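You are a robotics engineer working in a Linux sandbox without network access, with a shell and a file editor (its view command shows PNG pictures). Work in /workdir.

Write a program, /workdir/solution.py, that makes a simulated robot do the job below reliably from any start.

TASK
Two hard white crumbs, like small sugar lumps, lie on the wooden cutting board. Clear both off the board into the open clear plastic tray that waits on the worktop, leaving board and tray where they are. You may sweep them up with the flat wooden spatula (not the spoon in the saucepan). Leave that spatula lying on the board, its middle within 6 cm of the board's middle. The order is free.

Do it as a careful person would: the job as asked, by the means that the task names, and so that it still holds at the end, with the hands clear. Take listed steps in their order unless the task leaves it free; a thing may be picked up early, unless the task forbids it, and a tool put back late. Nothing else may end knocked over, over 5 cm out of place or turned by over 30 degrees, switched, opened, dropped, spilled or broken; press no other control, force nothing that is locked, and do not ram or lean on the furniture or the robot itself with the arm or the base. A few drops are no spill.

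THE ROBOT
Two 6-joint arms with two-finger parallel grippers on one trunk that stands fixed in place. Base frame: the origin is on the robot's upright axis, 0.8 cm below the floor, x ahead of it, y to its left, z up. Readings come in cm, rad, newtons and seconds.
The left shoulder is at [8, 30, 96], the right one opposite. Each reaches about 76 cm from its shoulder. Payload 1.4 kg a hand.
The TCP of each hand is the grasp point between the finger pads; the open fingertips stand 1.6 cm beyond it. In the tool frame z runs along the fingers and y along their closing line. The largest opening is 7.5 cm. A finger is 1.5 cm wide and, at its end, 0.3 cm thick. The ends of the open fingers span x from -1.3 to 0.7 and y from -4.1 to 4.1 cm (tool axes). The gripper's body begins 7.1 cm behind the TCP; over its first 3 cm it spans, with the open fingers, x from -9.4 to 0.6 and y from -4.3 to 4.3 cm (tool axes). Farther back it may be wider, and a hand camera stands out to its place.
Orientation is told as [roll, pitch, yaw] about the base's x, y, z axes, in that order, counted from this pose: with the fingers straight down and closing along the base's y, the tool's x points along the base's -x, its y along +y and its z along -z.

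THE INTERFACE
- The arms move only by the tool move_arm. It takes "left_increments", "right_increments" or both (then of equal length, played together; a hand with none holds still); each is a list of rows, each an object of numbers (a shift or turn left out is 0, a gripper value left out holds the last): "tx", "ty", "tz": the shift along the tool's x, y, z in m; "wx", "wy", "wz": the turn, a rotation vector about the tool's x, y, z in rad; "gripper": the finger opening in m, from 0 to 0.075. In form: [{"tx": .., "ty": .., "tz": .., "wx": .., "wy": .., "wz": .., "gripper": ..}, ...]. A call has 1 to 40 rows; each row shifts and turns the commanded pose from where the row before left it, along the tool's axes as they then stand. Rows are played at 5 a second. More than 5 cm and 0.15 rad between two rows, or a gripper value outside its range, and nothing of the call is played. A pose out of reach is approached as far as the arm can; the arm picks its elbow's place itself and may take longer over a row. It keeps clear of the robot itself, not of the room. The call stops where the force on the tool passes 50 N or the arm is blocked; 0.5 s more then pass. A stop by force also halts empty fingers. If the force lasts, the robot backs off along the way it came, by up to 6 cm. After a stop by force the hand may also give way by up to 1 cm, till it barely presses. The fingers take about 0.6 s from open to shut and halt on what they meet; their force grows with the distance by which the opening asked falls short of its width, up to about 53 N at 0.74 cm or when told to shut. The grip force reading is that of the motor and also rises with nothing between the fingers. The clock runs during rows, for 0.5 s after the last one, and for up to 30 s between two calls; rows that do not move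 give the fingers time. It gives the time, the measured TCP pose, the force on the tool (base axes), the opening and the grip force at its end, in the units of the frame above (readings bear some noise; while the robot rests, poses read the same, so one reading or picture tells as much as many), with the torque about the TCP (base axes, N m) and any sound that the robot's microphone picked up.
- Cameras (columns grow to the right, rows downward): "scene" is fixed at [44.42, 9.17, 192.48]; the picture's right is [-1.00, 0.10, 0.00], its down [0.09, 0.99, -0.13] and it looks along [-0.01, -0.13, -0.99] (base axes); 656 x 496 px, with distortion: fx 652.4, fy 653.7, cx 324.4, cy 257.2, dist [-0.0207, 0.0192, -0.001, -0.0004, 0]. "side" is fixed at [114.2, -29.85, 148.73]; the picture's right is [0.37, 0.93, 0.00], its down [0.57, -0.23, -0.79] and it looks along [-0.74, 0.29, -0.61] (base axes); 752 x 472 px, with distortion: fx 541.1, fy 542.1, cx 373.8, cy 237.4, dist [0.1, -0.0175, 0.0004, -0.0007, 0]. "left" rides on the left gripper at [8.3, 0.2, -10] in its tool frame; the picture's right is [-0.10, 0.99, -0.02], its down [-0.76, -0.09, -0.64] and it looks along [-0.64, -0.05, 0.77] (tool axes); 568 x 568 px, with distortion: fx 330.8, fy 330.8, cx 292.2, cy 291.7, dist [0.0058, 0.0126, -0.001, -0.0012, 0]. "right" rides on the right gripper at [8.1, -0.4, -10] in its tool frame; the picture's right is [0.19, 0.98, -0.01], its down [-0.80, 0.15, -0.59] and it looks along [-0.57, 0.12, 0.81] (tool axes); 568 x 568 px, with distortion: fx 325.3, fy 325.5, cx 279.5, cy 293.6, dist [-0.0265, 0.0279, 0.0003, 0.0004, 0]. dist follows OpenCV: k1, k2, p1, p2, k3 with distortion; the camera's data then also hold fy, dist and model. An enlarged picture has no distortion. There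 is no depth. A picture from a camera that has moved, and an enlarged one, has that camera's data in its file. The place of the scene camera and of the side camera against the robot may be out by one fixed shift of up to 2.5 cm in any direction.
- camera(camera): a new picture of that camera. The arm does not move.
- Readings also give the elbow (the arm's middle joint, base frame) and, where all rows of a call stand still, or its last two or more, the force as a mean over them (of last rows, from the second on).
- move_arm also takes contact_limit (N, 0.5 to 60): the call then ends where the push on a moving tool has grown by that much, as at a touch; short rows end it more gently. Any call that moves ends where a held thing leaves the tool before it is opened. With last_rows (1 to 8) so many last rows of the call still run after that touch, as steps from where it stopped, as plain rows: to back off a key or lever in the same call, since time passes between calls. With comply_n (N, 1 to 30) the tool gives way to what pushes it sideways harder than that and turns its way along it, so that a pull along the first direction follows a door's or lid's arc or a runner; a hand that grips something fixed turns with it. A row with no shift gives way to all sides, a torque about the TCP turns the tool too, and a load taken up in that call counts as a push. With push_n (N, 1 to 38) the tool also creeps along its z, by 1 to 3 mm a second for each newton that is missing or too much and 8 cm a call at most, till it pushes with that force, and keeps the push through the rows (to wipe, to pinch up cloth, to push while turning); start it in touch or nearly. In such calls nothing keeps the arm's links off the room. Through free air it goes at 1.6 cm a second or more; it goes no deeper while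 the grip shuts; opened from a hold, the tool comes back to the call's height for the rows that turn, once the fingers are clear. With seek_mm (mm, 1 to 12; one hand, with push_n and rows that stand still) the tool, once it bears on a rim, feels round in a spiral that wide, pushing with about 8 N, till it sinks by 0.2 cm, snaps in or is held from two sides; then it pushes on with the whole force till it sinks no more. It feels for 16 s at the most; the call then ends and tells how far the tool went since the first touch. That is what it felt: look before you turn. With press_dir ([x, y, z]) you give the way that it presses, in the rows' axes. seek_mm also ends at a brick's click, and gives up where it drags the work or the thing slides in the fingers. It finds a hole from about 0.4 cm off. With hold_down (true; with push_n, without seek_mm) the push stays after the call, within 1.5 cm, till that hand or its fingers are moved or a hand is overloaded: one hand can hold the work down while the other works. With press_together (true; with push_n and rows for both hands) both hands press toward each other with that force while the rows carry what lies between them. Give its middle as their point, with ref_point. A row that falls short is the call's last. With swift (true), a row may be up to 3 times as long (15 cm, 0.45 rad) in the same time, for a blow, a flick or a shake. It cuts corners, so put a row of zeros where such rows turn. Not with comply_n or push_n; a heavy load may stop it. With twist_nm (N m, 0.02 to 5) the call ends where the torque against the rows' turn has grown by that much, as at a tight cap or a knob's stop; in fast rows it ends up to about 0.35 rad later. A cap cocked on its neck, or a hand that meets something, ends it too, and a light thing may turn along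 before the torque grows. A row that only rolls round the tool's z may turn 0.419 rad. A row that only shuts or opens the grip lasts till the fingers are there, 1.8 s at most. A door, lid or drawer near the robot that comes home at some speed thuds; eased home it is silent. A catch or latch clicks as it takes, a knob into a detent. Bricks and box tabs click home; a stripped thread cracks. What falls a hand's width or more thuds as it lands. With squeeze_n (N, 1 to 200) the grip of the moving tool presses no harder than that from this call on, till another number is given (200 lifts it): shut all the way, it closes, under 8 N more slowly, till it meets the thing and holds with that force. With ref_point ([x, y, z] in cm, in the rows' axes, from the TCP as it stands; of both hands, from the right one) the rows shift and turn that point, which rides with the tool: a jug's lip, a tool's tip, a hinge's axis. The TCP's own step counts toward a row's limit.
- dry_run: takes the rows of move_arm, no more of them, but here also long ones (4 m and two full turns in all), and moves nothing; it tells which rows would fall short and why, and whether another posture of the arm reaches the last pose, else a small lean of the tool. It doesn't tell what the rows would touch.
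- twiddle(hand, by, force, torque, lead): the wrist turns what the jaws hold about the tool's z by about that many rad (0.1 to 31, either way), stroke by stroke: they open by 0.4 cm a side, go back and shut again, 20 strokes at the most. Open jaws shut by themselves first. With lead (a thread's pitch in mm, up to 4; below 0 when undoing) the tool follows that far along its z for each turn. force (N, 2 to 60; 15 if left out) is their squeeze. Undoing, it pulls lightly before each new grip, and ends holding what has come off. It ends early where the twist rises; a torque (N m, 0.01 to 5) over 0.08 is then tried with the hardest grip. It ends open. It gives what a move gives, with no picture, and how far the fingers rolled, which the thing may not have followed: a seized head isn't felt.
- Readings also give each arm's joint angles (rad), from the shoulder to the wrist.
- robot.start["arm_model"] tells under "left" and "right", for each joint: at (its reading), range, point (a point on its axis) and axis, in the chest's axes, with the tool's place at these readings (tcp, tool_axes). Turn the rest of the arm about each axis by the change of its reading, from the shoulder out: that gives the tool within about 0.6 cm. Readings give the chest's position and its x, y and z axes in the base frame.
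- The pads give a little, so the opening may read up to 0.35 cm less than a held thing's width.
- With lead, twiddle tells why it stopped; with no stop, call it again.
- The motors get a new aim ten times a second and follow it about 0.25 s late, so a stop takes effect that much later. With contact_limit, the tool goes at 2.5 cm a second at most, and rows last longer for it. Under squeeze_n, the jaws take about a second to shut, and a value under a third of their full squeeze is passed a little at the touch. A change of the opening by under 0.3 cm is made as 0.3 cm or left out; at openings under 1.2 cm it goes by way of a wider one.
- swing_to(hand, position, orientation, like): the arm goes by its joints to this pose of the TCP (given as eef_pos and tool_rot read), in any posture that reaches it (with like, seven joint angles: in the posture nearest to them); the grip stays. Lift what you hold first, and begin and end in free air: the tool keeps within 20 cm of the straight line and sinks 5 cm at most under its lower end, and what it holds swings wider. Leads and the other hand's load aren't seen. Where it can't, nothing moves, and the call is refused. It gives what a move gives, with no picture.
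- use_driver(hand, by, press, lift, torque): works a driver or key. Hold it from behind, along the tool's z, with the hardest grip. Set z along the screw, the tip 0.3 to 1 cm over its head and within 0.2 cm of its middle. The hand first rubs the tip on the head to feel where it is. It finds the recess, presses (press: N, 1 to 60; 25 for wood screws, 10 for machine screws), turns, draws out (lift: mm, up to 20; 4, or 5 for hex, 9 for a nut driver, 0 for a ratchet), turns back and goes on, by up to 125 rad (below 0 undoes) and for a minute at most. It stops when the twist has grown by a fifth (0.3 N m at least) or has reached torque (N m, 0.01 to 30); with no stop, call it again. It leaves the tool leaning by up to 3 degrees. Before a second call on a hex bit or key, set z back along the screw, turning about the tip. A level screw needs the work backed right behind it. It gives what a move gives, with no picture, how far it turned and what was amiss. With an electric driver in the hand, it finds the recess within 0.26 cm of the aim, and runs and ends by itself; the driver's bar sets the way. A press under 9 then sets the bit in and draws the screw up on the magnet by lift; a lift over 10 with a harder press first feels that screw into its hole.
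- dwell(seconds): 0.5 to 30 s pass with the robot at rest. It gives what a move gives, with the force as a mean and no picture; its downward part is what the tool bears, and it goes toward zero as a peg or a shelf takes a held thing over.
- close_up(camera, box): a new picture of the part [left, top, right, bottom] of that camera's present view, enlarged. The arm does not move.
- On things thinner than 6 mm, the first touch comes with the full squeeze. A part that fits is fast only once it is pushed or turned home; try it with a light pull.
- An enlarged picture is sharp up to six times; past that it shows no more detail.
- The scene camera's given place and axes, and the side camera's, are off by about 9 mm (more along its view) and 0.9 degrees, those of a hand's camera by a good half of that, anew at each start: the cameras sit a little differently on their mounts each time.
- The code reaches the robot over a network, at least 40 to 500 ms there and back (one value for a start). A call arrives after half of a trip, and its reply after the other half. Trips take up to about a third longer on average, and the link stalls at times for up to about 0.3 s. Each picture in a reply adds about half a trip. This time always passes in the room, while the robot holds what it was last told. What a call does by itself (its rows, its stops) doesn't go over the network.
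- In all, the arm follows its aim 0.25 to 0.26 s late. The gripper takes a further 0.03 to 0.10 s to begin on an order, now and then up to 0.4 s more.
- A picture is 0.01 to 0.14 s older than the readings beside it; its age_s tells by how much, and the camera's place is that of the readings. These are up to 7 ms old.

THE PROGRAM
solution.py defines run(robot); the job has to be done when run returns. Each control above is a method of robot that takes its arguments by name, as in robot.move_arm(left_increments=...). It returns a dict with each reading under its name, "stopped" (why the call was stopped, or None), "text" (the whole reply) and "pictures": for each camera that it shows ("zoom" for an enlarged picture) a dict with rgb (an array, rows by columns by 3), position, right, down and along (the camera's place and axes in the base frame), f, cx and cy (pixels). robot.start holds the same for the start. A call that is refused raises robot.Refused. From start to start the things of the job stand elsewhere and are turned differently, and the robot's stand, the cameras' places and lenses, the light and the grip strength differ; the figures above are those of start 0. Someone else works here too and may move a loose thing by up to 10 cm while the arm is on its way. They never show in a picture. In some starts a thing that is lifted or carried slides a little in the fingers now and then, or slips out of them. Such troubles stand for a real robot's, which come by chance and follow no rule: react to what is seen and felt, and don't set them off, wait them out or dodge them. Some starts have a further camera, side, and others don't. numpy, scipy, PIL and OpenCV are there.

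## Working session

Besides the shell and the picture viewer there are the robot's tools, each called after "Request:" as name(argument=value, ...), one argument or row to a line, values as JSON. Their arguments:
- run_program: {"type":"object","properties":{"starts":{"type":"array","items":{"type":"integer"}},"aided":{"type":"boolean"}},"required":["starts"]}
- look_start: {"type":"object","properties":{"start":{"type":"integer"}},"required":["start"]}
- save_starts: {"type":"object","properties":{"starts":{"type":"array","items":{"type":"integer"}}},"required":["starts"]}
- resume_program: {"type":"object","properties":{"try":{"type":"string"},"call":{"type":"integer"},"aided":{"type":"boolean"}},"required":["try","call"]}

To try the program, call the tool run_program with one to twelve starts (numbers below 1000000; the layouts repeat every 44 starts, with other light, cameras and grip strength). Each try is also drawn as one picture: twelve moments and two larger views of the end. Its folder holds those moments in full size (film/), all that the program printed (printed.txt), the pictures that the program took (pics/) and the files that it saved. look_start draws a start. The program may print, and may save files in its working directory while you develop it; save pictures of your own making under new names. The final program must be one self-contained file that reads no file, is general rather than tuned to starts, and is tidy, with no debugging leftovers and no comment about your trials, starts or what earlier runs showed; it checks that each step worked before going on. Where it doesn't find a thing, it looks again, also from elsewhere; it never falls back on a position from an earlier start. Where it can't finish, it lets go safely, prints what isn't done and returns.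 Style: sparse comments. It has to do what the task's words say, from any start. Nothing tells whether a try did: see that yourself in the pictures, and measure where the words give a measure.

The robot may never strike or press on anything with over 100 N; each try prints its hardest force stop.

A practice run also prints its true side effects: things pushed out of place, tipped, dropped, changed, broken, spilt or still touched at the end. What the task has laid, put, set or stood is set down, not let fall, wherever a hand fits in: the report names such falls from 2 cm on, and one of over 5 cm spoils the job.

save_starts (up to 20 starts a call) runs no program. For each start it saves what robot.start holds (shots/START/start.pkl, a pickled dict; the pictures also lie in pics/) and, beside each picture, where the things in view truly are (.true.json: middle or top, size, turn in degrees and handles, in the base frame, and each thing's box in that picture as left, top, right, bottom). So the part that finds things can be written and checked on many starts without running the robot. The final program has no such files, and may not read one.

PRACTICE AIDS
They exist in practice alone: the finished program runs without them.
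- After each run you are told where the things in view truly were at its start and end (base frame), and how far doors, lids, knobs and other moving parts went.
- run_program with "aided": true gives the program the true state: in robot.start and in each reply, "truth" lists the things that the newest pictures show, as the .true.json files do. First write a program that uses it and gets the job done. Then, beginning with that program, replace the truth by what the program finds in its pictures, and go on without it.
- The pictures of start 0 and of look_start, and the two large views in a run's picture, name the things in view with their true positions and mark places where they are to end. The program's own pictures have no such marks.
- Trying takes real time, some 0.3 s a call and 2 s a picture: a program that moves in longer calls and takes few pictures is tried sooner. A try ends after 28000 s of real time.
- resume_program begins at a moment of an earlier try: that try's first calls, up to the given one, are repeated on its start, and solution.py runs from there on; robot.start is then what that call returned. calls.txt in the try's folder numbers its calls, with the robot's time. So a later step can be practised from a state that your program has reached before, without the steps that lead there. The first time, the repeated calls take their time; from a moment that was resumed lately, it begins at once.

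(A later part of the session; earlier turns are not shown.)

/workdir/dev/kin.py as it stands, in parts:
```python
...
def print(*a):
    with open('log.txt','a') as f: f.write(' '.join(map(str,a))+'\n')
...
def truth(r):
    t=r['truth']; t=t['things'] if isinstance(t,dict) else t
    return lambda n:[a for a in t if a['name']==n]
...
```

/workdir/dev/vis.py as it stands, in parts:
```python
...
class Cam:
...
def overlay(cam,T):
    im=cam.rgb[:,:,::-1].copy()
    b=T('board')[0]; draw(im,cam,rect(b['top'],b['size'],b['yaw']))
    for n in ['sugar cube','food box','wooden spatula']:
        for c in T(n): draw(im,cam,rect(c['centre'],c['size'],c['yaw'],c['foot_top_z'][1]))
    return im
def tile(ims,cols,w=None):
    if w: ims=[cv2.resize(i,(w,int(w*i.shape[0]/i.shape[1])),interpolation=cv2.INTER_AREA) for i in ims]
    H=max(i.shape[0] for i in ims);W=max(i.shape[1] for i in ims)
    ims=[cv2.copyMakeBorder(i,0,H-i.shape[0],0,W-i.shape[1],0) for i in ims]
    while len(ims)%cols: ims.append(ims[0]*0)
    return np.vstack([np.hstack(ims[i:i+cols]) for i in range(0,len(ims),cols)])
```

View /workdir/dev/v.png

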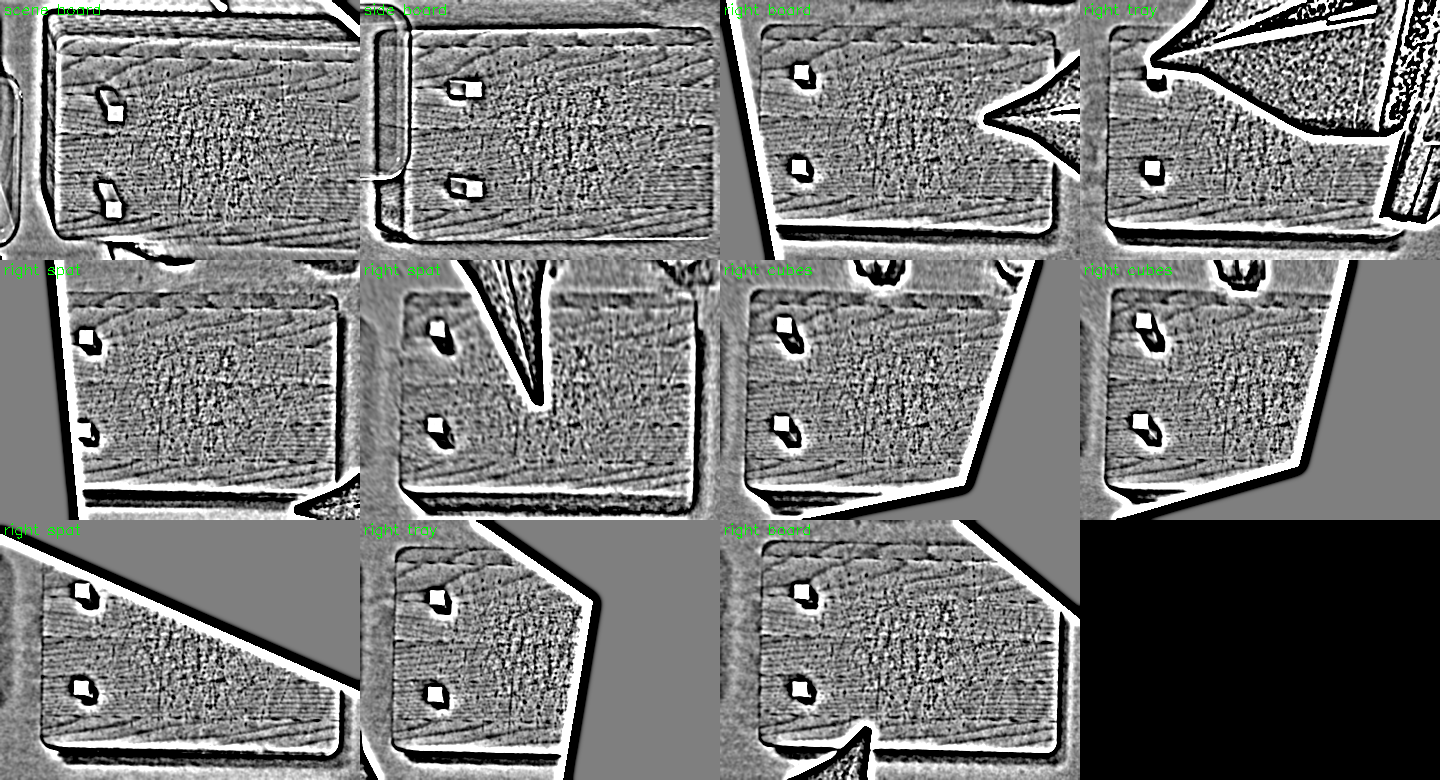

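```bash
cd /workdir; ls; ls dev runs; cat dev/kin.py
```

```text
dev
pics
runs
shots
solution.py
start0
dev:
collect.py
kin.py
lay.py
m1.png
m2.png
mock.py
mont.py
reg.py
study.py
tab.py
tile.py
v.png
vis.py

runs:
004_start10
005_start10
005_start11
005_start12
006_start10
007_start0
007_start10
007_start15
007_start2
007_start8
007_start9
008_start0
008_start10
008_start15
008_start9
import numpy as np, cv2, pickle, time
from scipy.spatial.transform import Rotation as Rot
def turn(axis,a):
    a=np.asarray(a,float); c,s=np.cos(a),np.sin(a); R=np.zeros(a.shape+(3,3))
    i,j=(axis+1)%3,(axis+2)%3
    R[...,axis,axis]=1; R[...,i,i]=c; R[...,j,j]=c; R[...,j,i]=s; R[...,i,j]=-s
    return R
def rx(a): return turn(0,a)
def ry(a): return turn(1,a)
def rz(a): return turn(2,a)
DOWN=np.diag([-1.,1,-1])
def rot_of(rpy): return rz(rpy[2])@ry(rpy[1])@rx(rpy[0])@DOWN
BASE={'left':np.array([6.,30,96]),'right':np.array([6.,-30,96])}
UP,FORE,BEND=26.4,np.hypot(6,24.5),np.arctan2(6,24.5)
HAND=np.array([4.39,0,16.65])
LO=np.array([-2.58,-1.535,0.035,-1.535,-1.535,-2.059]);HI=np.array([2.58,2.059,3.05,1.535,1.535,2.059])
def fk(side,q):
    q=np.asarray(q,float); R1=rz(q[...,0]); p=BASE[side]+R1@[2.,0,0]
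    p=p+R1@ry(q[...,1])@[0,0,UP]
    p=p+R1@ry(q[...,1]+q[...,2])@[-6,0,24.5]
    R=R1@ry(q[...,1]+q[...,2]+q[...,3]); p=p+R@[0,0,7.39]
    R=R@rx(q[...,4])@rz(q[...,5])
    return p+R@HAND,R
def ik(side,p,R):
    w=p-R@HAND-BASE[side]
    a1=np.arctan2(w[...,1],w[...,0]); M=rz(-a1)@R
    a5=np.arcsin(np.clip(-M[...,1,2],-1,1)); a6=np.arctan2(M[...,1,0],M[...,1,1])
    b=np.arctan2(M[...,0,2],M[...,2,2])%(2*np.pi)
    h=np.hypot(w[...,0],w[...,1])-2-7.39*np.sin(b); v=w[...,2]-7.39*np.cos(b)
    d=np.hypot(h,v); e=np.arccos(np.clip((d*d-UP**2-FORE**2)/(2*UP*FORE),-1,1))
    a2=np.arctan2(h,v)-np.arctan2(FORE*np.sin(e),UP+FORE*np.cos(e)); a3=e+BEND
    q=np.stack([a1,a2,a3,b-a2-a3,a5,a6],-1)
    return q,UP+FORE-d,np.minimum(q-LO,HI-q).min(-1)
def joints(side,r):
    q=r[side+'_joint angles']; s=1 if side=='right' else -1
    return np.array([s*q[0],q[1],q[3],q[4],s*(q[5]-np.pi/2),s*q[6]])
def tool(az,tilt,roll=0.): return rz(az)@ry(np.pi-np.asarray(tilt))@rz(roll)
def print(*a):
    with open('log.txt','a') as f: f.write(' '.join(map(str,a))+'\n')
class Arm:
    def __init__(s,robot,side):
        s.robot,s.side=robot,side; s.r=robot.start; s.sync()
    def sync(s):
        s.p=np.array(s.r[s.side+'_eef_pos']);s.R=rot_of(s.r[s.side+'_tool_rot'])
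    def play(s,ps,Rs,grip=None,quiet=False,**k):
        rows=[]
        for p,R in zip(ps,Rs):
            t=s.R.T@(p-s.p)/100; w=Rot.from_matrix(s.R.T@R).as_rotvec()
            row=dict(zip(['tx','ty','tz','wx','wy','wz'],map(float,[*t,*w])))
            if grip is not None: row['gripper']=grip/100
            rows.append(row); s.p,s.R=p,R
        for i in range(0,len(rows),40):
            s.r=r=s.robot.move_arm(**{s.side+'_increments':rows[i:i+40]},**k)
        if not quiet:
            q,sl,_=ik(s.side,s.p,s.R)
            print('%.1f'%r['time_s'],s.side,'cmd',s.p.round(1),'slack %.1f'%sl,'dp',(r[s.side+'_eef_pos']-s.p).round(2),'dq',np.degrees(joints(s.side,r)-q).round(1),'F',r[s.side+'_force'],'M',r[s.side+'_moment'],'gap',r[s.side+'_finger_gap'],r['stopped'] or '')
        return r
    def line(s,p,R=None,step=3.,astep=.13,hold=0,**k):
        p=np.array(p,float); R=s.R if R is None else R
        rv=Rot.from_matrix(s.R.T@R).as_rotvec()
        n=max(1,int(np.ceil(max(np.linalg.norm(p-s.p)/step,np.linalg.norm(rv)/astep))))
        t=np.minimum(1,np.arange(1,n+1+hold)/n)[:,None]
        return s.play(s.p+t*(p-s.p),s.R@Rot.from_rotvec(t*rv).as_matrix(),**k)
    def swing(s,p,R,hold=0,**k):
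        q0=ik(s.side,s.p,s.R)[0]; q1,sl,m=ik(s.side,np.array(p,float),R)
        assert sl>0 and m>0,(sl,m,q1)
        for n in range(1,200):
            ps,Rs=fk(s.side,q0+np.minimum(1,np.arange(n+1+hold)/n)[:,None]*(q1-q0))
            if np.linalg.norm(np.diff(ps,axis=0),axis=1).max()<4.5 and Rot.from_matrix(Rs[:-1].transpose(0,2,1)@Rs[1:]).magnitude().max()<.14: break
        return s.play(ps[1:],Rs[1:],**k)
def truth(r):
    t=r['truth']; t=t['things'] if isinstance(t,dict) else t
    return lambda n:[a for a in t if a['name']==n]
CAMP=np.array([8.2,0,-10.])
def view_pose(side,target,dist,ztop,seed=0,off=0.35,w_el=20.):
    rng=np.random.default_rng(seed); N=60000
    az=np.arctan2(*(target-BASE[side])[1::-1])
    el=rng.uniform(0,1.1,N); a=az+rng.uniform(-1.6,1.6,N); d=dist*rng.uniform(.8,1.25,N)
    L=tool(a,el,rng.uniform(-2.6,2.6,N)); R=L@ry(off)
    c=target-L[:,:,2]*d[:,None]; p=c-R@CAMP
    q,sl,m=ik(side,p,R)
    ok=(sl>1)&(m>.1)&(p[:,2]>ztop+12)
    cost=w_el*el+np.abs(d-dist)+2*np.abs(q[:,5])+3*np.abs(q[:,4])+1e3*~ok
    i=cost.argmin(); return p[i],R[i],(cost[i].round(1),np.degrees(el[i]).round(),d[i].round(),np.degrees(q[i]).round(),c[i].round())
```

```bash
cd /workdir; cat dev/vis.py dev/reg.py dev/lay.py dev/collect.py
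```

```text
import sys; sys.path.insert(0,'/workdir/dev')
from kin import *
from builtins import print
class Cam:
    def __init__(s,p):
        s.pos=np.array(p['position'],float); s.R=np.column_stack([p['right'],p['down'],p['along']])
        u,_,v=np.linalg.svd(s.R); s.R=u@v
        s.f=np.array([p['f'],p.get('fy',p['f'])]); s.c=np.array([p['cx'],p['cy']]); s.k=np.array(p.get('dist',np.zeros(5)),float); s.rgb=p['rgb']
    def project(s,P):
        q=(np.asarray(P,float)-s.pos)@s.R; z=np.maximum(q[...,2],1e-3); x,y=q[...,0]/z,q[...,1]/z
        r=np.minimum(x*x+y*y,3); k=s.k; g=1+k[0]*r+k[1]*r*r
        return np.stack([x*g+2*k[2]*x*y+k[3]*(r+2*x*x),y*g+k[2]*(r+2*y*y)+2*k[3]*x*y],-1)*s.f+s.c
    def ray(s,uv):
        K=np.array([[s.f[0],0,s.c[0]],[0,s.f[1],s.c[1]],[0,0,1]])
        n=cv2.undistortPoints(np.asarray(uv,float).reshape(-1,1,2),K,s.k).reshape(-1,2)
        return np.column_stack([n,np.ones(len(n))])@s.R.T
    def ortho(s,c,yaw,w,h,res):
        x,y=np.meshgrid(np.arange(-w/2,w/2,res),-np.arange(-h/2,h/2,res))
        P=np.stack([x,y,0*x],-1)@rz(yaw).T+c; uv=s.project(P).astype(np.float32)
        return cv2.remap(s.rgb,uv[...,0],uv[...,1],cv2.INTER_CUBIC)
def rect(c,size,yaw,z=None,n=10):
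    t=np.linspace(-1,1,n); o=np.ones(n)
    P=np.vstack([np.c_[t,-o],np.c_[o,t],np.c_[-t,o],np.c_[-o,-t]])*np.array(size[:2])/2
    P=np.c_[P,np.zeros(len(P))]@rz(np.radians(yaw)).T+c
    if z is not None: P[:,2]=z
    return P
def draw(im,cam,P,col=(0,255,0),closed=True):
    uv=np.clip(cam.project(P),-5000,5000); cv2.polylines(im,[np.round(uv*16).astype(np.int32)],closed,col,1,cv2.LINE_AA,4)
def overlay(cam,T):
    im=cam.rgb[:,:,::-1].copy()
    b=T('board')[0]; draw(im,cam,rect(b['top'],b['size'],b['yaw']))
    for n in ['sugar cube','food box','wooden spatula']:
        for c in T(n): draw(im,cam,rect(c['centre'],c['size'],c['yaw'],c['foot_top_z'][1]))
    return im
def tile(ims,cols,w=None):
    if w: ims=[cv2.resize(i,(w,int(w*i.shape[0]/i.shape[1])),interpolation=cv2.INTER_AREA) for i in ims]
    H=max(i.shape[0] for i in ims);W=max(i.shape[1] for i in ims)
    ims=[cv2.copyMakeBorder(i,0,H-i.shape[0],0,W-i.shape[1],0) for i in ims]
    while len(ims)%cols: ims.append(ims[0]*0)
    return np.vstack([np.hstack(ims[i:i+cols]) for i in range(0,len(ims),cols)])
from vis import *
np.set_printoptions(suppress=True,precision=2,linewidth=200)
def grain(rgb,res):
    g=np.log(rgb[...,:2].astype(np.float32).sum(-1)+8)
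    return cv2.GaussianBlur(g,(0,0),.08/res)-cv2.GaussianBlur(g,(0,0),.4/res)
if __name__=='__main__':
    s,log=pickle.load(open('../runs/008_start15/log.pkl','rb')); T=truth(s); B=T('board')[0]
    ims=[]
    for e in log:
        if e['tag'] in('full','open') or (e['cam'] in('scene','side') and e['tag']!='board') or e['cam']=='left': continue
        c=Cam(e['pic']); o=c.ortho(B['top'],np.radians(B['yaw']),36,26,.1)
        g=np.clip(128+grain(o,.1)*2500,0,255).astype(np.uint8); im=np.hstack([o[::2,::2,::-1]]*1)
        g=cv2.cvtColor(g,cv2.COLOR_GRAY2BGR); cv2.putText(g,e['cam']+' '+e['tag'],(3,14),0,.5,(0,255,0)); ims.append(g)
    cv2.imwrite('v.png',tile(ims,4))
import json,glob,numpy as np
def layout(i):
    th={}
    for f in glob.glob(f'/workdir/shots/{i%44}/pics/*.true.json'):
        for t in json.load(open(f))['things']: th[(t['name'],tuple(t.get('centre',t.get('top'))))]=t
    return lambda n:[t for k,t in th.items() if k[0]==n]
from scipy.spatial import ConvexHull
D=np.radians
def corners(c,size,yaw): return np.array([[x,y,0] for x in(-.5,.5) for y in (-.5,.5)])*[size[0],size[1],0]@rz(D(yaw)).T+c
def run(robot):
    T=truth(robot.start); log=[]; s=robot.start; rng=np.random.default_rng(1)
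    B=T('board')[0]; b=np.array(B['top']); S=T('wooden spatula')[0]; F=T('food box')[0]
    sp=np.array(S['centre']); tr=np.array(F['centre']); cs=[np.array(c['centre']) for c in T('sugar cube')]
    arms={k:Arm(robot,k) for k in BASE}
    def snap(tag,cam,box=None):
        r=robot.camera(camera=cam) if box is None else robot.close_up(camera=cam,box=box)
        log.append(dict(tag=tag,cam=cam,pic=list(r['pictures'].values())[0],read=arms[cam].r if cam in arms else None,truth=r['truth']))
    def zoom(tag,c,half):
        for cam in ['scene','side']:
            k=s['pictures'][cam]; d=c-k['position']; z=d@k['along']
            u=k['cx']+k['f']*(d@k['right'])/z; v=k['cy']+k['f']*(d@k['down'])/z; h=k['f']*half/z
            H,W=k['rgb'].shape[:2]
            try: snap(tag,cam,[int(max(0,u-h)),int(max(0,v-h*.75)),int(min(W,u+h)),int(min(H,v+h*.75))])
            except robot.Refused as e: print(e)
    def rest(a,az): 
        a.swing(*fk(a.side,[az,-.3,1.55,1.42,0,0]),quiet=True)
    home={}
    for a in arms.values():
        az=home[a.side]=ik(a.side,a.p,a.R)[0][0]
        a.line(np.r_[(BASE[a.side]+rz(az)@[22,0,0])[:2],max(a.p[2],100)],grip=0,quiet=True); rest(a,az)
    snap('full','scene'); snap('full','side')
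    zoom('board',b,21); zoom('tray',tr,14); zoom('spat',sp,19)
    pts=np.vstack([corners(b,np.array(B['size'])*1.1,B['yaw']),corners(sp,S['size'],S['yaw']),corners(tr,F['size'],F['yaw'])])
    H=np.array([[0,0,1.6],[-9.4,4.4,-5],[-9.4,-4.4,-5],[1,4.4,-5],[1,-4.4,-5],[10.5,0,-11],[-4.4,0,-24]])
    for side,a in arms.items():
        if np.linalg.norm(b-BASE[side])>90: continue
        eq=ConvexHull(np.vstack([pts,BASE[side]])[:,:2]).equations
        az0=np.arctan2(*(b-BASE[side])[1::-1]); rest(a,az0)
        mid=(cs[0]+cs[1])/2
        for tag,t,dist,sg,wel in [('board',b,38,1,25),('tray',(mid+tr)/2,36,1,25),('spat',(2*sp+b)/3,38,1,25),('spat',(2*sp+b)/3,38,0,5),('cubes',mid,30,0,3),('cubes',mid,22,0,0),('spat',(2*sp+b)/3,38,-1,25),('tray',(mid+tr)/2,36,-1,25),('board',b,38,-1,25)]:
            N=60000; az=np.arctan2(*(t-BASE[side])[1::-1])
            el=rng.uniform(0,1.2,N); d=dist*rng.uniform(.8,1.4,N)
            L=tool(az+rng.uniform(-1.6,1.6,N),el,rng.uniform(-2.6,2.6,N)); R=L@ry(.36)
            p=t-L[:,:,2]*d[:,None]-R@CAMP; q,sl,m=ik(side,p,R)
            P=p[:,None]+H@R.transpose(0,2,1); out=(P[...,:2]@eq[:,:2].T+eq[:,2]).max(-1)
            ok=(sl>1)&(m>.1)&(P[...,2].min(1)>b[2]+9)&((out<6)|(P[...,2]>b[2]+24)).all(1)&((q[:,5]*sg>1) if sg else (abs(q[:,5])<.6))
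            cost=wel*el+.7*np.abs(d-dist)+3*np.abs(q[:,4])+1e3*~ok; i=cost.argmin()
            if not ok[i]: continue
            a.swing(p[i],R[i],hold=2); snap(tag,side)
        rest(a,az0); a.line(a.p,grip=7.5,quiet=True); snap('open',side); rest(a,home[side])
    if abs(b[0]-58.1)<.1:
        a=arms['right']; c=min(cs,key=lambda c:c[0]); az=D(B['yaw']+90)
        a.swing(c+[0,0,12],tool(az,.6),grip=4.5,hold=2); a.line(c+[-.7,0,.6],hold=2,step=1.5); a.line(a.p,grip=0,hold=3,squeeze_n=20)
        a.line(a.p+[0,0,10]); a.swing(tr+[-1.5,0,8],tool(.5,1.0),hold=2); a.line(a.p,grip=3,hold=3); print(a.r['text']); snap('end','right')
    pickle.dump((s,log),open('log.pkl','wb'))
```

```bash
cd /workdir; cat dev/study.py dev/mock.py dev/tile.py dev/tab.py
```

```text
from vis import *
from lay import *
np.set_printoptions(suppress=True,precision=1,linewidth=200)
D=np.radians
def hand_pts(g):
    P=[]
    for z,x0,x1,t in [(1.6,-.9,.5,.3),(-.6,-2.8,.7,.8),(-2.6,-4.8,.9,1.6),(-4.6,-9.2,1.,2.8)]:
        for x in (x0,x1):
            for s in (-1,1): P.append((x,s*(g/2+t),z,0))
    for x in (-9.4,-4,1):
        for y in (-4.4,0,4.4): P+= [(x,y,-5.6,0)]
    P+=[(9.,0,-11.1,1.6),(5,0,-11.3,.7),(1.5,0,-11.3,.7),(-4.4,0,-11,3),(-4.4,0,-17,3.3)]
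    return np.array(P)
def boxd(P,c,yaw,half,top):
    q=(P[...,:2]-c[:2])@rz(yaw)[:2,:2]; d=np.concatenate([np.abs(q)-half,P[...,2:]-top],-1)
    return np.linalg.norm(np.maximum(d,0),axis=-1)+np.minimum(d.max(-1),0)
class W:
    def __init__(s,i):
        T=layout(i); b=T('board')[0]; s.b=np.array(b['top']); s.byaw=D(b['yaw']); s.bh=np.array(b['size'])*[1.087,1.11]/2
        t=T('food box')[0]; s.t=np.array(t['centre']); s.tyaw=D(t['yaw']); s.th=np.array(t['size'][:2])/2; s.z,s.rim=t['foot_top_z']
        p=T('wooden spatula')[0]; s.s=np.array(p['centre']); s.syaw=D(p['yaw']); s.L=p['size'][0]
        s.cubes=[np.array(c['centre']) for c in T('sugar cube')]
    def clear(s,p,R,g,hollow=False):
        H=hand_pts(g); P=p[:,None]+H[:,:3]@R.transpose(0,2,1)
        d=np.minimum(P[...,2]-s.z,boxd(P,s.b,s.byaw,s.bh,s.b[2]))-H[:,3]
        d[:,:4]+=1; d[:,4:8]+=.4
        t=boxd(P,s.t,s.tyaw,s.th,s.rim)
        if hollow:
            q=np.abs((P[...,:2]-s.t[:2])@rz(s.tyaw)[:2,:2]); ins=(s.th-.7-q).min(-1)
            t=np.where(ins>0,np.hypot(ins,np.maximum(P[...,2]-s.rim,0)),t)
        return np.minimum(d,t-H[:,3]-.3).min(1)
    def onboard(s,P,m): return (np.abs((P[...,:2]-s.b[:2])@rz(s.byaw)[:2,:2])<s.bh-m).all(-1)
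def ok(side,p,R):
    q,sl,m=ik(side,p,R); return (sl>.8)&(m>.05)
def tiph(R,g=1.5): return -(hand_pts(g)[:4,:3]@R.transpose(0,2,1))[...,2].min(1)
def pinch(w,side,c):
    az=np.arctan2(*(c-BASE[side])[1::-1]); y,t=[a.ravel() for a in np.meshgrid(az+D(np.arange(-60,61,10)),D(np.arange(0,60,2.5)))]
    R=tool(y,t); p=c-R@[0,0,1.]; p[:,2]=w.b[2]+tiph(R)
    k=ok(side,p,R)&ok(side,p+[0,0,1],R); return k.any() and (w.clear(p[k],R[k],4)>.6).any()
rng=np.random.default_rng(0)
def drop(w,side,N=60000):
    az=np.arctan2(*(w.t-BASE[side])[1::-1])
    c=np.c_[rng.uniform(-1,1,(N,2))*(w.th-3),rng.uniform(.8,9,N)]@rz(w.tyaw).T+[*w.t[:2],w.z]
    R=tool(az+rng.normal(0,.4,N),rng.uniform(0,1.45,N),rng.uniform(-2.2,2.2,N)); p=c-R@[0,0,1.]
    k=np.where(ok(side,p,R))[0]; k=k[w.clear(p[k],R[k],2.6,True)>.7]
    return (c[k,2].min()-w.z-.8).round(1) if len(k) else None
def grips(w,side):
    s,d,t=[a.ravel() for a in np.meshgrid(np.arange(4,.67*w.L,2),[0,np.pi],D(np.arange(-15,50,5)))]
    Rg=tool(d,t); pg=np.c_[s-w.L/2,0*s,0*s]-Rg@[0,0,1.]; pg[:,2]=tiph(Rg)-.55
    R=rz(w.syaw)@Rg; p=w.s+pg@rz(w.syaw).T
    k=ok(side,p,R)&ok(side,p+[0,0,3],R)&(w.clear(p,R,4)>.6)
    return pg[k],Rg[k],np.c_[s,d,np.degrees(t)][k]
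def place(w,side,G,N=40000):
    if not len(G[0]): return None
    i=rng.integers(len(G[0]),size=N); o=np.c_[rng.normal(0,3,(N,2)),np.full(N,.55)]; S=rz(rng.uniform(-np.pi,np.pi,N))
    p=w.b+o+(S@G[0][i,:,None])[...,0]; R=S@G[1][i]
    k=np.where(ok(side,p+[0,0,1.5],R))[0]; k=k[w.clear(p[k],R[k],3)>.5]
    return np.linalg.norm(o[k,:2],axis=1).min().round(1) if len(k) else None
def rake(w,side,G,c,goals,kind,N=200000):
    if not len(G[0]) or not len(goals): return 0
    i=rng.integers(len(G[0]),size=N); g=goals[rng.integers(len(goals),size=N)]; d=g-c; dirn=np.arctan2(d[:,1],d[:,0]); u=d/np.linalg.norm(d,axis=1)[:,None]
    sg=rng.choice([-1,1],N); o=np.ones(N)
    if kind=='hook': ang=D(rng.uniform(50,85,N)); rho=0*o; at=np.c_[o*.19*w.L,sg*1.4,0*o]; lift=0*o
    if kind=='flat': ang=D(rng.uniform(80,100,N)); rho=0*o; at=np.c_[o*(4-w.L/2),sg*1.4,0*o]; lift=0*o
    if kind=='rollh': ang=D(rng.uniform(80,100,N)); rho=rng.uniform(0,1.2,N); at=np.c_[o*(4-w.L/2),sg*1.4,0*o]; lift=.3*o
    if kind=='rollb': ang=D(rng.uniform(75,95,N)); rho=rng.uniform(0,1.4,N); at=np.c_[o*.4*w.L,sg*(.8+2.8*np.cos(rho)),0*o]; lift=2.3*np.sin(rho)
    yaw=dirn-sg*(np.pi-ang); S0=rz(yaw); S=S0@rx(-sg*rho)
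    rel=(S@G[0][i,:,None]-S0@at[:,:,None])[...,0]; rel[:,2]+=lift; R=S@G[1][i]
    p0=c-2.5*u+rel; p1=g+rel
    k=np.where(ok(side,p0+[0,0,1.5],R)&ok(side,p1,R))[0]
    k=k[(w.clear(p0[k],R[k],1.1)>.5)&(w.clear(p1[k],R[k],1.1)>.5)]
    return len(k)
if __name__=='__main__':
  for i in range(44):
    w=W(i); dr={s:drop(w,s) for s in BASE}; G={s:grips(w,s) for s in BASE}
    out=f"{i} drop {dr['left']} {dr['right']} place {place(w,'left',G['left'])} {place(w,'right',G['right'])}"
    arms=[s for s in BASE if dr[s] is not None]
    for c in w.cubes:
        pk=[s for s in BASE if pinch(w,s,c)]
        out+=' | '+''.join(s[0] for s in pk)
        if not set(pk)&set(arms):
            gs=np.array([[x,y,0] for x in np.arange(-16,17,2) for y in np.arange(-11,12,1.)])@rz(w.byaw).T+[*w.b[:2],c[2]]; gs=gs[w.onboard(gs,1.8)]
            direct=np.array([g for g in gs if any(pinch(w,s,g) for s in arms)]); anyg=np.array([g for g in gs if any(pinch(w,s,g) for s in BASE)])
            out+=f' goals {len(direct)}/{len(anyg)}'
            for s in BASE: out+=f' {s[0]}:'+','.join(f'{rake(w,s,G[s],c,anyg,k)}' for k in ['hook','flat','rollh','rollb'])
    print(out,flush=True)
from vis import *
from lay import layout
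import copy,json,glob,os,runpy
class Mock:
    class Refused(Exception): pass
    def __init__(s,n):
        s.start=pickle.load(open(f'/workdir/shots/{n}/start.pkl','rb'))
        th={}
        for f in glob.glob(f'/workdir/shots/{n}/pics/*.true.json'):
            for t in json.load(open(f))['things']: th[(t['name'],tuple(t.get('centre',t.get('top'))))]=t
        s.start['truth']=list(th.values()); s.r=dict(s.start); s.calls=0
    def move_arm(s,left_increments=None,right_increments=None,**k):
        r=s.r=dict(s.r); s.calls+=1
        for side,rows in (('left',left_increments),('right',right_increments)):
            if not rows: continue
            assert len(rows)<=40
            p=np.array(r[side+'_eef_pos']);R=rot_of(r[side+'_tool_rot'])
            for w in rows:
                t=np.array([w.get(a,0) for a in('tx','ty','tz')]);v=np.array([w.get(a,0) for a in('wx','wy','wz')])
                assert np.linalg.norm(t)<=.05 and np.linalg.norm(v)<=.15
                p=p+100*R@t;R=R@Rot.from_rotvec(v).as_matrix(); q,sl,m=ik(side,p,R)
                if sl<0 or m<0: print('UNREACHABLE call',s.calls,side,p.round(1),sl,m)
                if 'gripper' in w: r[side+'_finger_gap']=w['gripper']*100
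            g=1 if side=='right' else -1
            r[side+'_eef_pos']=list(p); r[side+'_tool_rot']=list(Rot.from_matrix(R@DOWN).as_euler('xyz'))
            r[side+'_joint angles']=[g*q[0],q[1],0,q[2],q[3],g*q[4]+np.pi/2,g*q[5]]
        return r
    def camera(s,camera): return dict(pictures={camera:s.start['pictures'][camera]},truth=s.start['truth'])
    def close_up(s,camera,box): return dict(pictures={'zoom':s.start['pictures'][camera]},truth=s.start['truth'])
if __name__=='__main__':
    os.makedirs('/tmp/m',exist_ok=True); os.chdir('/tmp/m')
    for n in sys.argv[1:]:
        m=Mock(int(n)); runpy.run_path('/workdir/solution.py')['run'](m); print(n,'ok',m.calls)
import sys,numpy as np,cv2
# tile.py out cols width gamma files...
out=sys.argv[1];cols=int(sys.argv[2]);w=int(sys.argv[3]);g=float(sys.argv[4]);fs=sys.argv[5:]
ims=[]
for f in fs:
    im=cv2.imread(f); im=(255*(im/255.)**g).astype(np.uint8)
    im=cv2.resize(im,(w,int(w*im.shape[0]/im.shape[1])),interpolation=cv2.INTER_AREA if w<im.shape[1] else cv2.INTER_CUBIC)
    cv2.putText(im,'/'.join(x for x in f.split('/')[-3:] if x not in('pics','film'))[-30:-4],(3,14),0,0.45,(0,255,0),1); ims.append(im)
h=max(i.shape[0] for i in ims)
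ims=[np.vstack([i,np.zeros((h-i.shape[0],w,3),np.uint8)]) for i in ims]
while len(ims)%cols: ims.append(ims[0]*0)
cv2.imwrite(out,np.vstack([np.hstack(ims[i:i+cols]) for i in range(0,len(ims),cols)]))
import pickle,json,glob,numpy as np
import sys
for i in map(int,sys.argv[1:]):
    s=pickle.load(open(f'shots/{i}/start.pkl','rb'))
    th={}
    for f in glob.glob(f'shots/{i}/pics/*.true.json'):
        for t in json.load(open(f))['things']:
            th[(t['name'],tuple(t.get('centre',t.get('top'))))]=t
    g=lambda n:[t for k,t in th.items() if k[0]==n]
    b=g('board')[0];sp=g('wooden spatula')[0];fb=g('food box')[0];cs=g('sugar cube')
    print(i,'B',b['top'],b['size'],b['yaw'],'S',sp['centre'],sp['size'],sp['yaw'],'T',fb['centre'],fb['size'],fb['yaw'],fb['foot_top_z'][0])
    print('    C',[(c['centre'],c['yaw']) for c in cs],cs[0]['size'],'L',s['left_eef_pos'],'R',s['right_eef_pos'],len(s['pictures']), 'pan',[ (p['centre'],p['yaw']) for p in g('black saucepan')])
print(sorted({k[0] for k in th}))
```

View /workdir/start0/pics/000_scene.png

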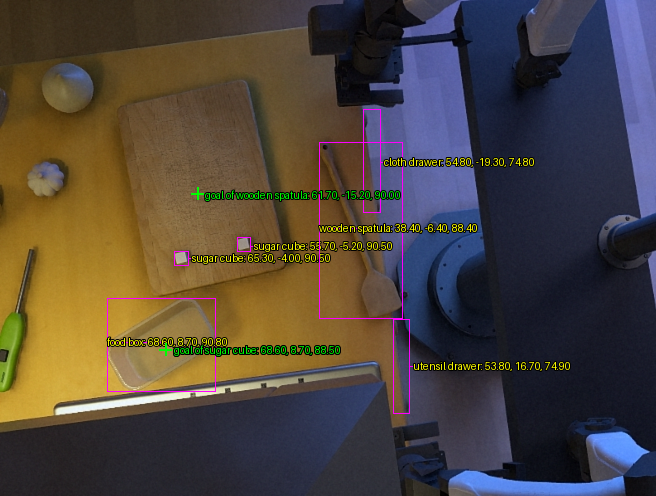

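View /workdir/start0/pics/000_side.png

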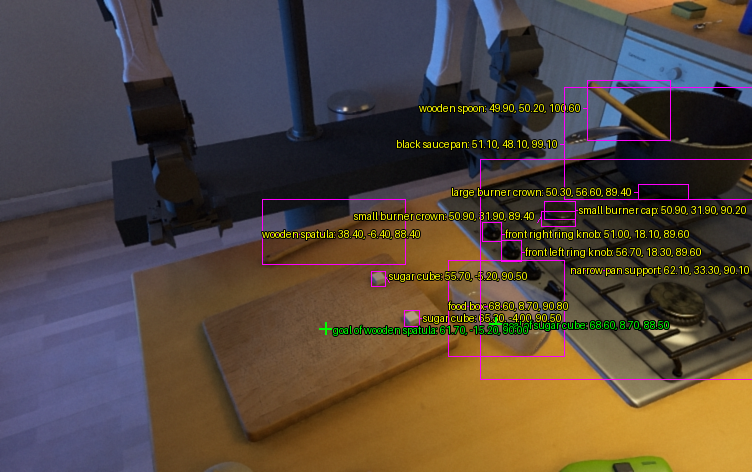

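```bash
cd /workdir/dev; cat > t1.py <<'E'
from vis import *
s,log=pickle.load(open('../runs/008_start%s/log.pkl'%sys.argv[1],'rb')); T=truth(s)
ims=[]
for e in log:
    if e['cam'] in ('scene','side'): continue
    im=overlay(Cam(e['pic']),T); cv2.putText(im,e['cam']+' '+e['tag'],(3,20),0,.8,(0,255,0)); ims.append(im)
cv2.imwrite('v.png',tile(ims,5,380))
print(log[-1]['pic'].keys(), log[-1]['read'].keys())
E
python3 t1.py 0; python3 -c "
from lay import *
import json,glob
names={}
for i in range(44):
  for f in glob.glob(f'/workdir/shots/{i}/pics/*.true.json'):
    for t in json.load(open(f))['things']: names[t['name']]=names.get(t['name'],0)+1
print(names)"
```

```text
dict_keys(['position', 'right', 'down', 'along', 'f', 'cx', 'cy', 'fy', 'dist', 'model', 'age_s', 'rgb']) dict_keys(['stopped', 'text', 'time_s', 'left_eef_pos', 'left_tool_rot', 'left_force', 'left_mean force', 'left_moment', 'left_finger_gap', 'left_gripper_force', 'left_joint angles', 'left_elbow', 'right_eef_pos', 'right_tool_rot', 'right_force', 'right_mean force', 'right_moment', 'right_finger_gap', 'right_gripper_force', 'right_joint angles', 'right_elbow', "right joints allow a turn about the tool's z of", 'chest position', 'chest axes', 'truth', 'pictures'])
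{'sugar cube': 352, 'food box': 176, 'wooden spatula': 176, 'board': 176, 'small burner crown': 156, 'small burner cap': 156, 'front right ring knob': 160, 'front left ring knob': 156, 'cloth drawer': 120, 'utensil drawer': 128, 'wooden spoon': 100, 'narrow pan support': 136, 'black saucepan': 116, 'large burner crown': 44, 'cutlery drawer': 52, 'wooden board': 116, 'back left ring knob': 116, 'back right ring knob': 52, 'wide pan support': 4, 'onion': 20, 'garlic bulb': 8, 'lighter button': 8, 'green gas lighter': 4, 'large burner cap': 8, 'sunflower oil bottle': 4, 'lid': 4, 'kitchen timer': 4, 'dial': 4, 'spice drawer': 4}
```

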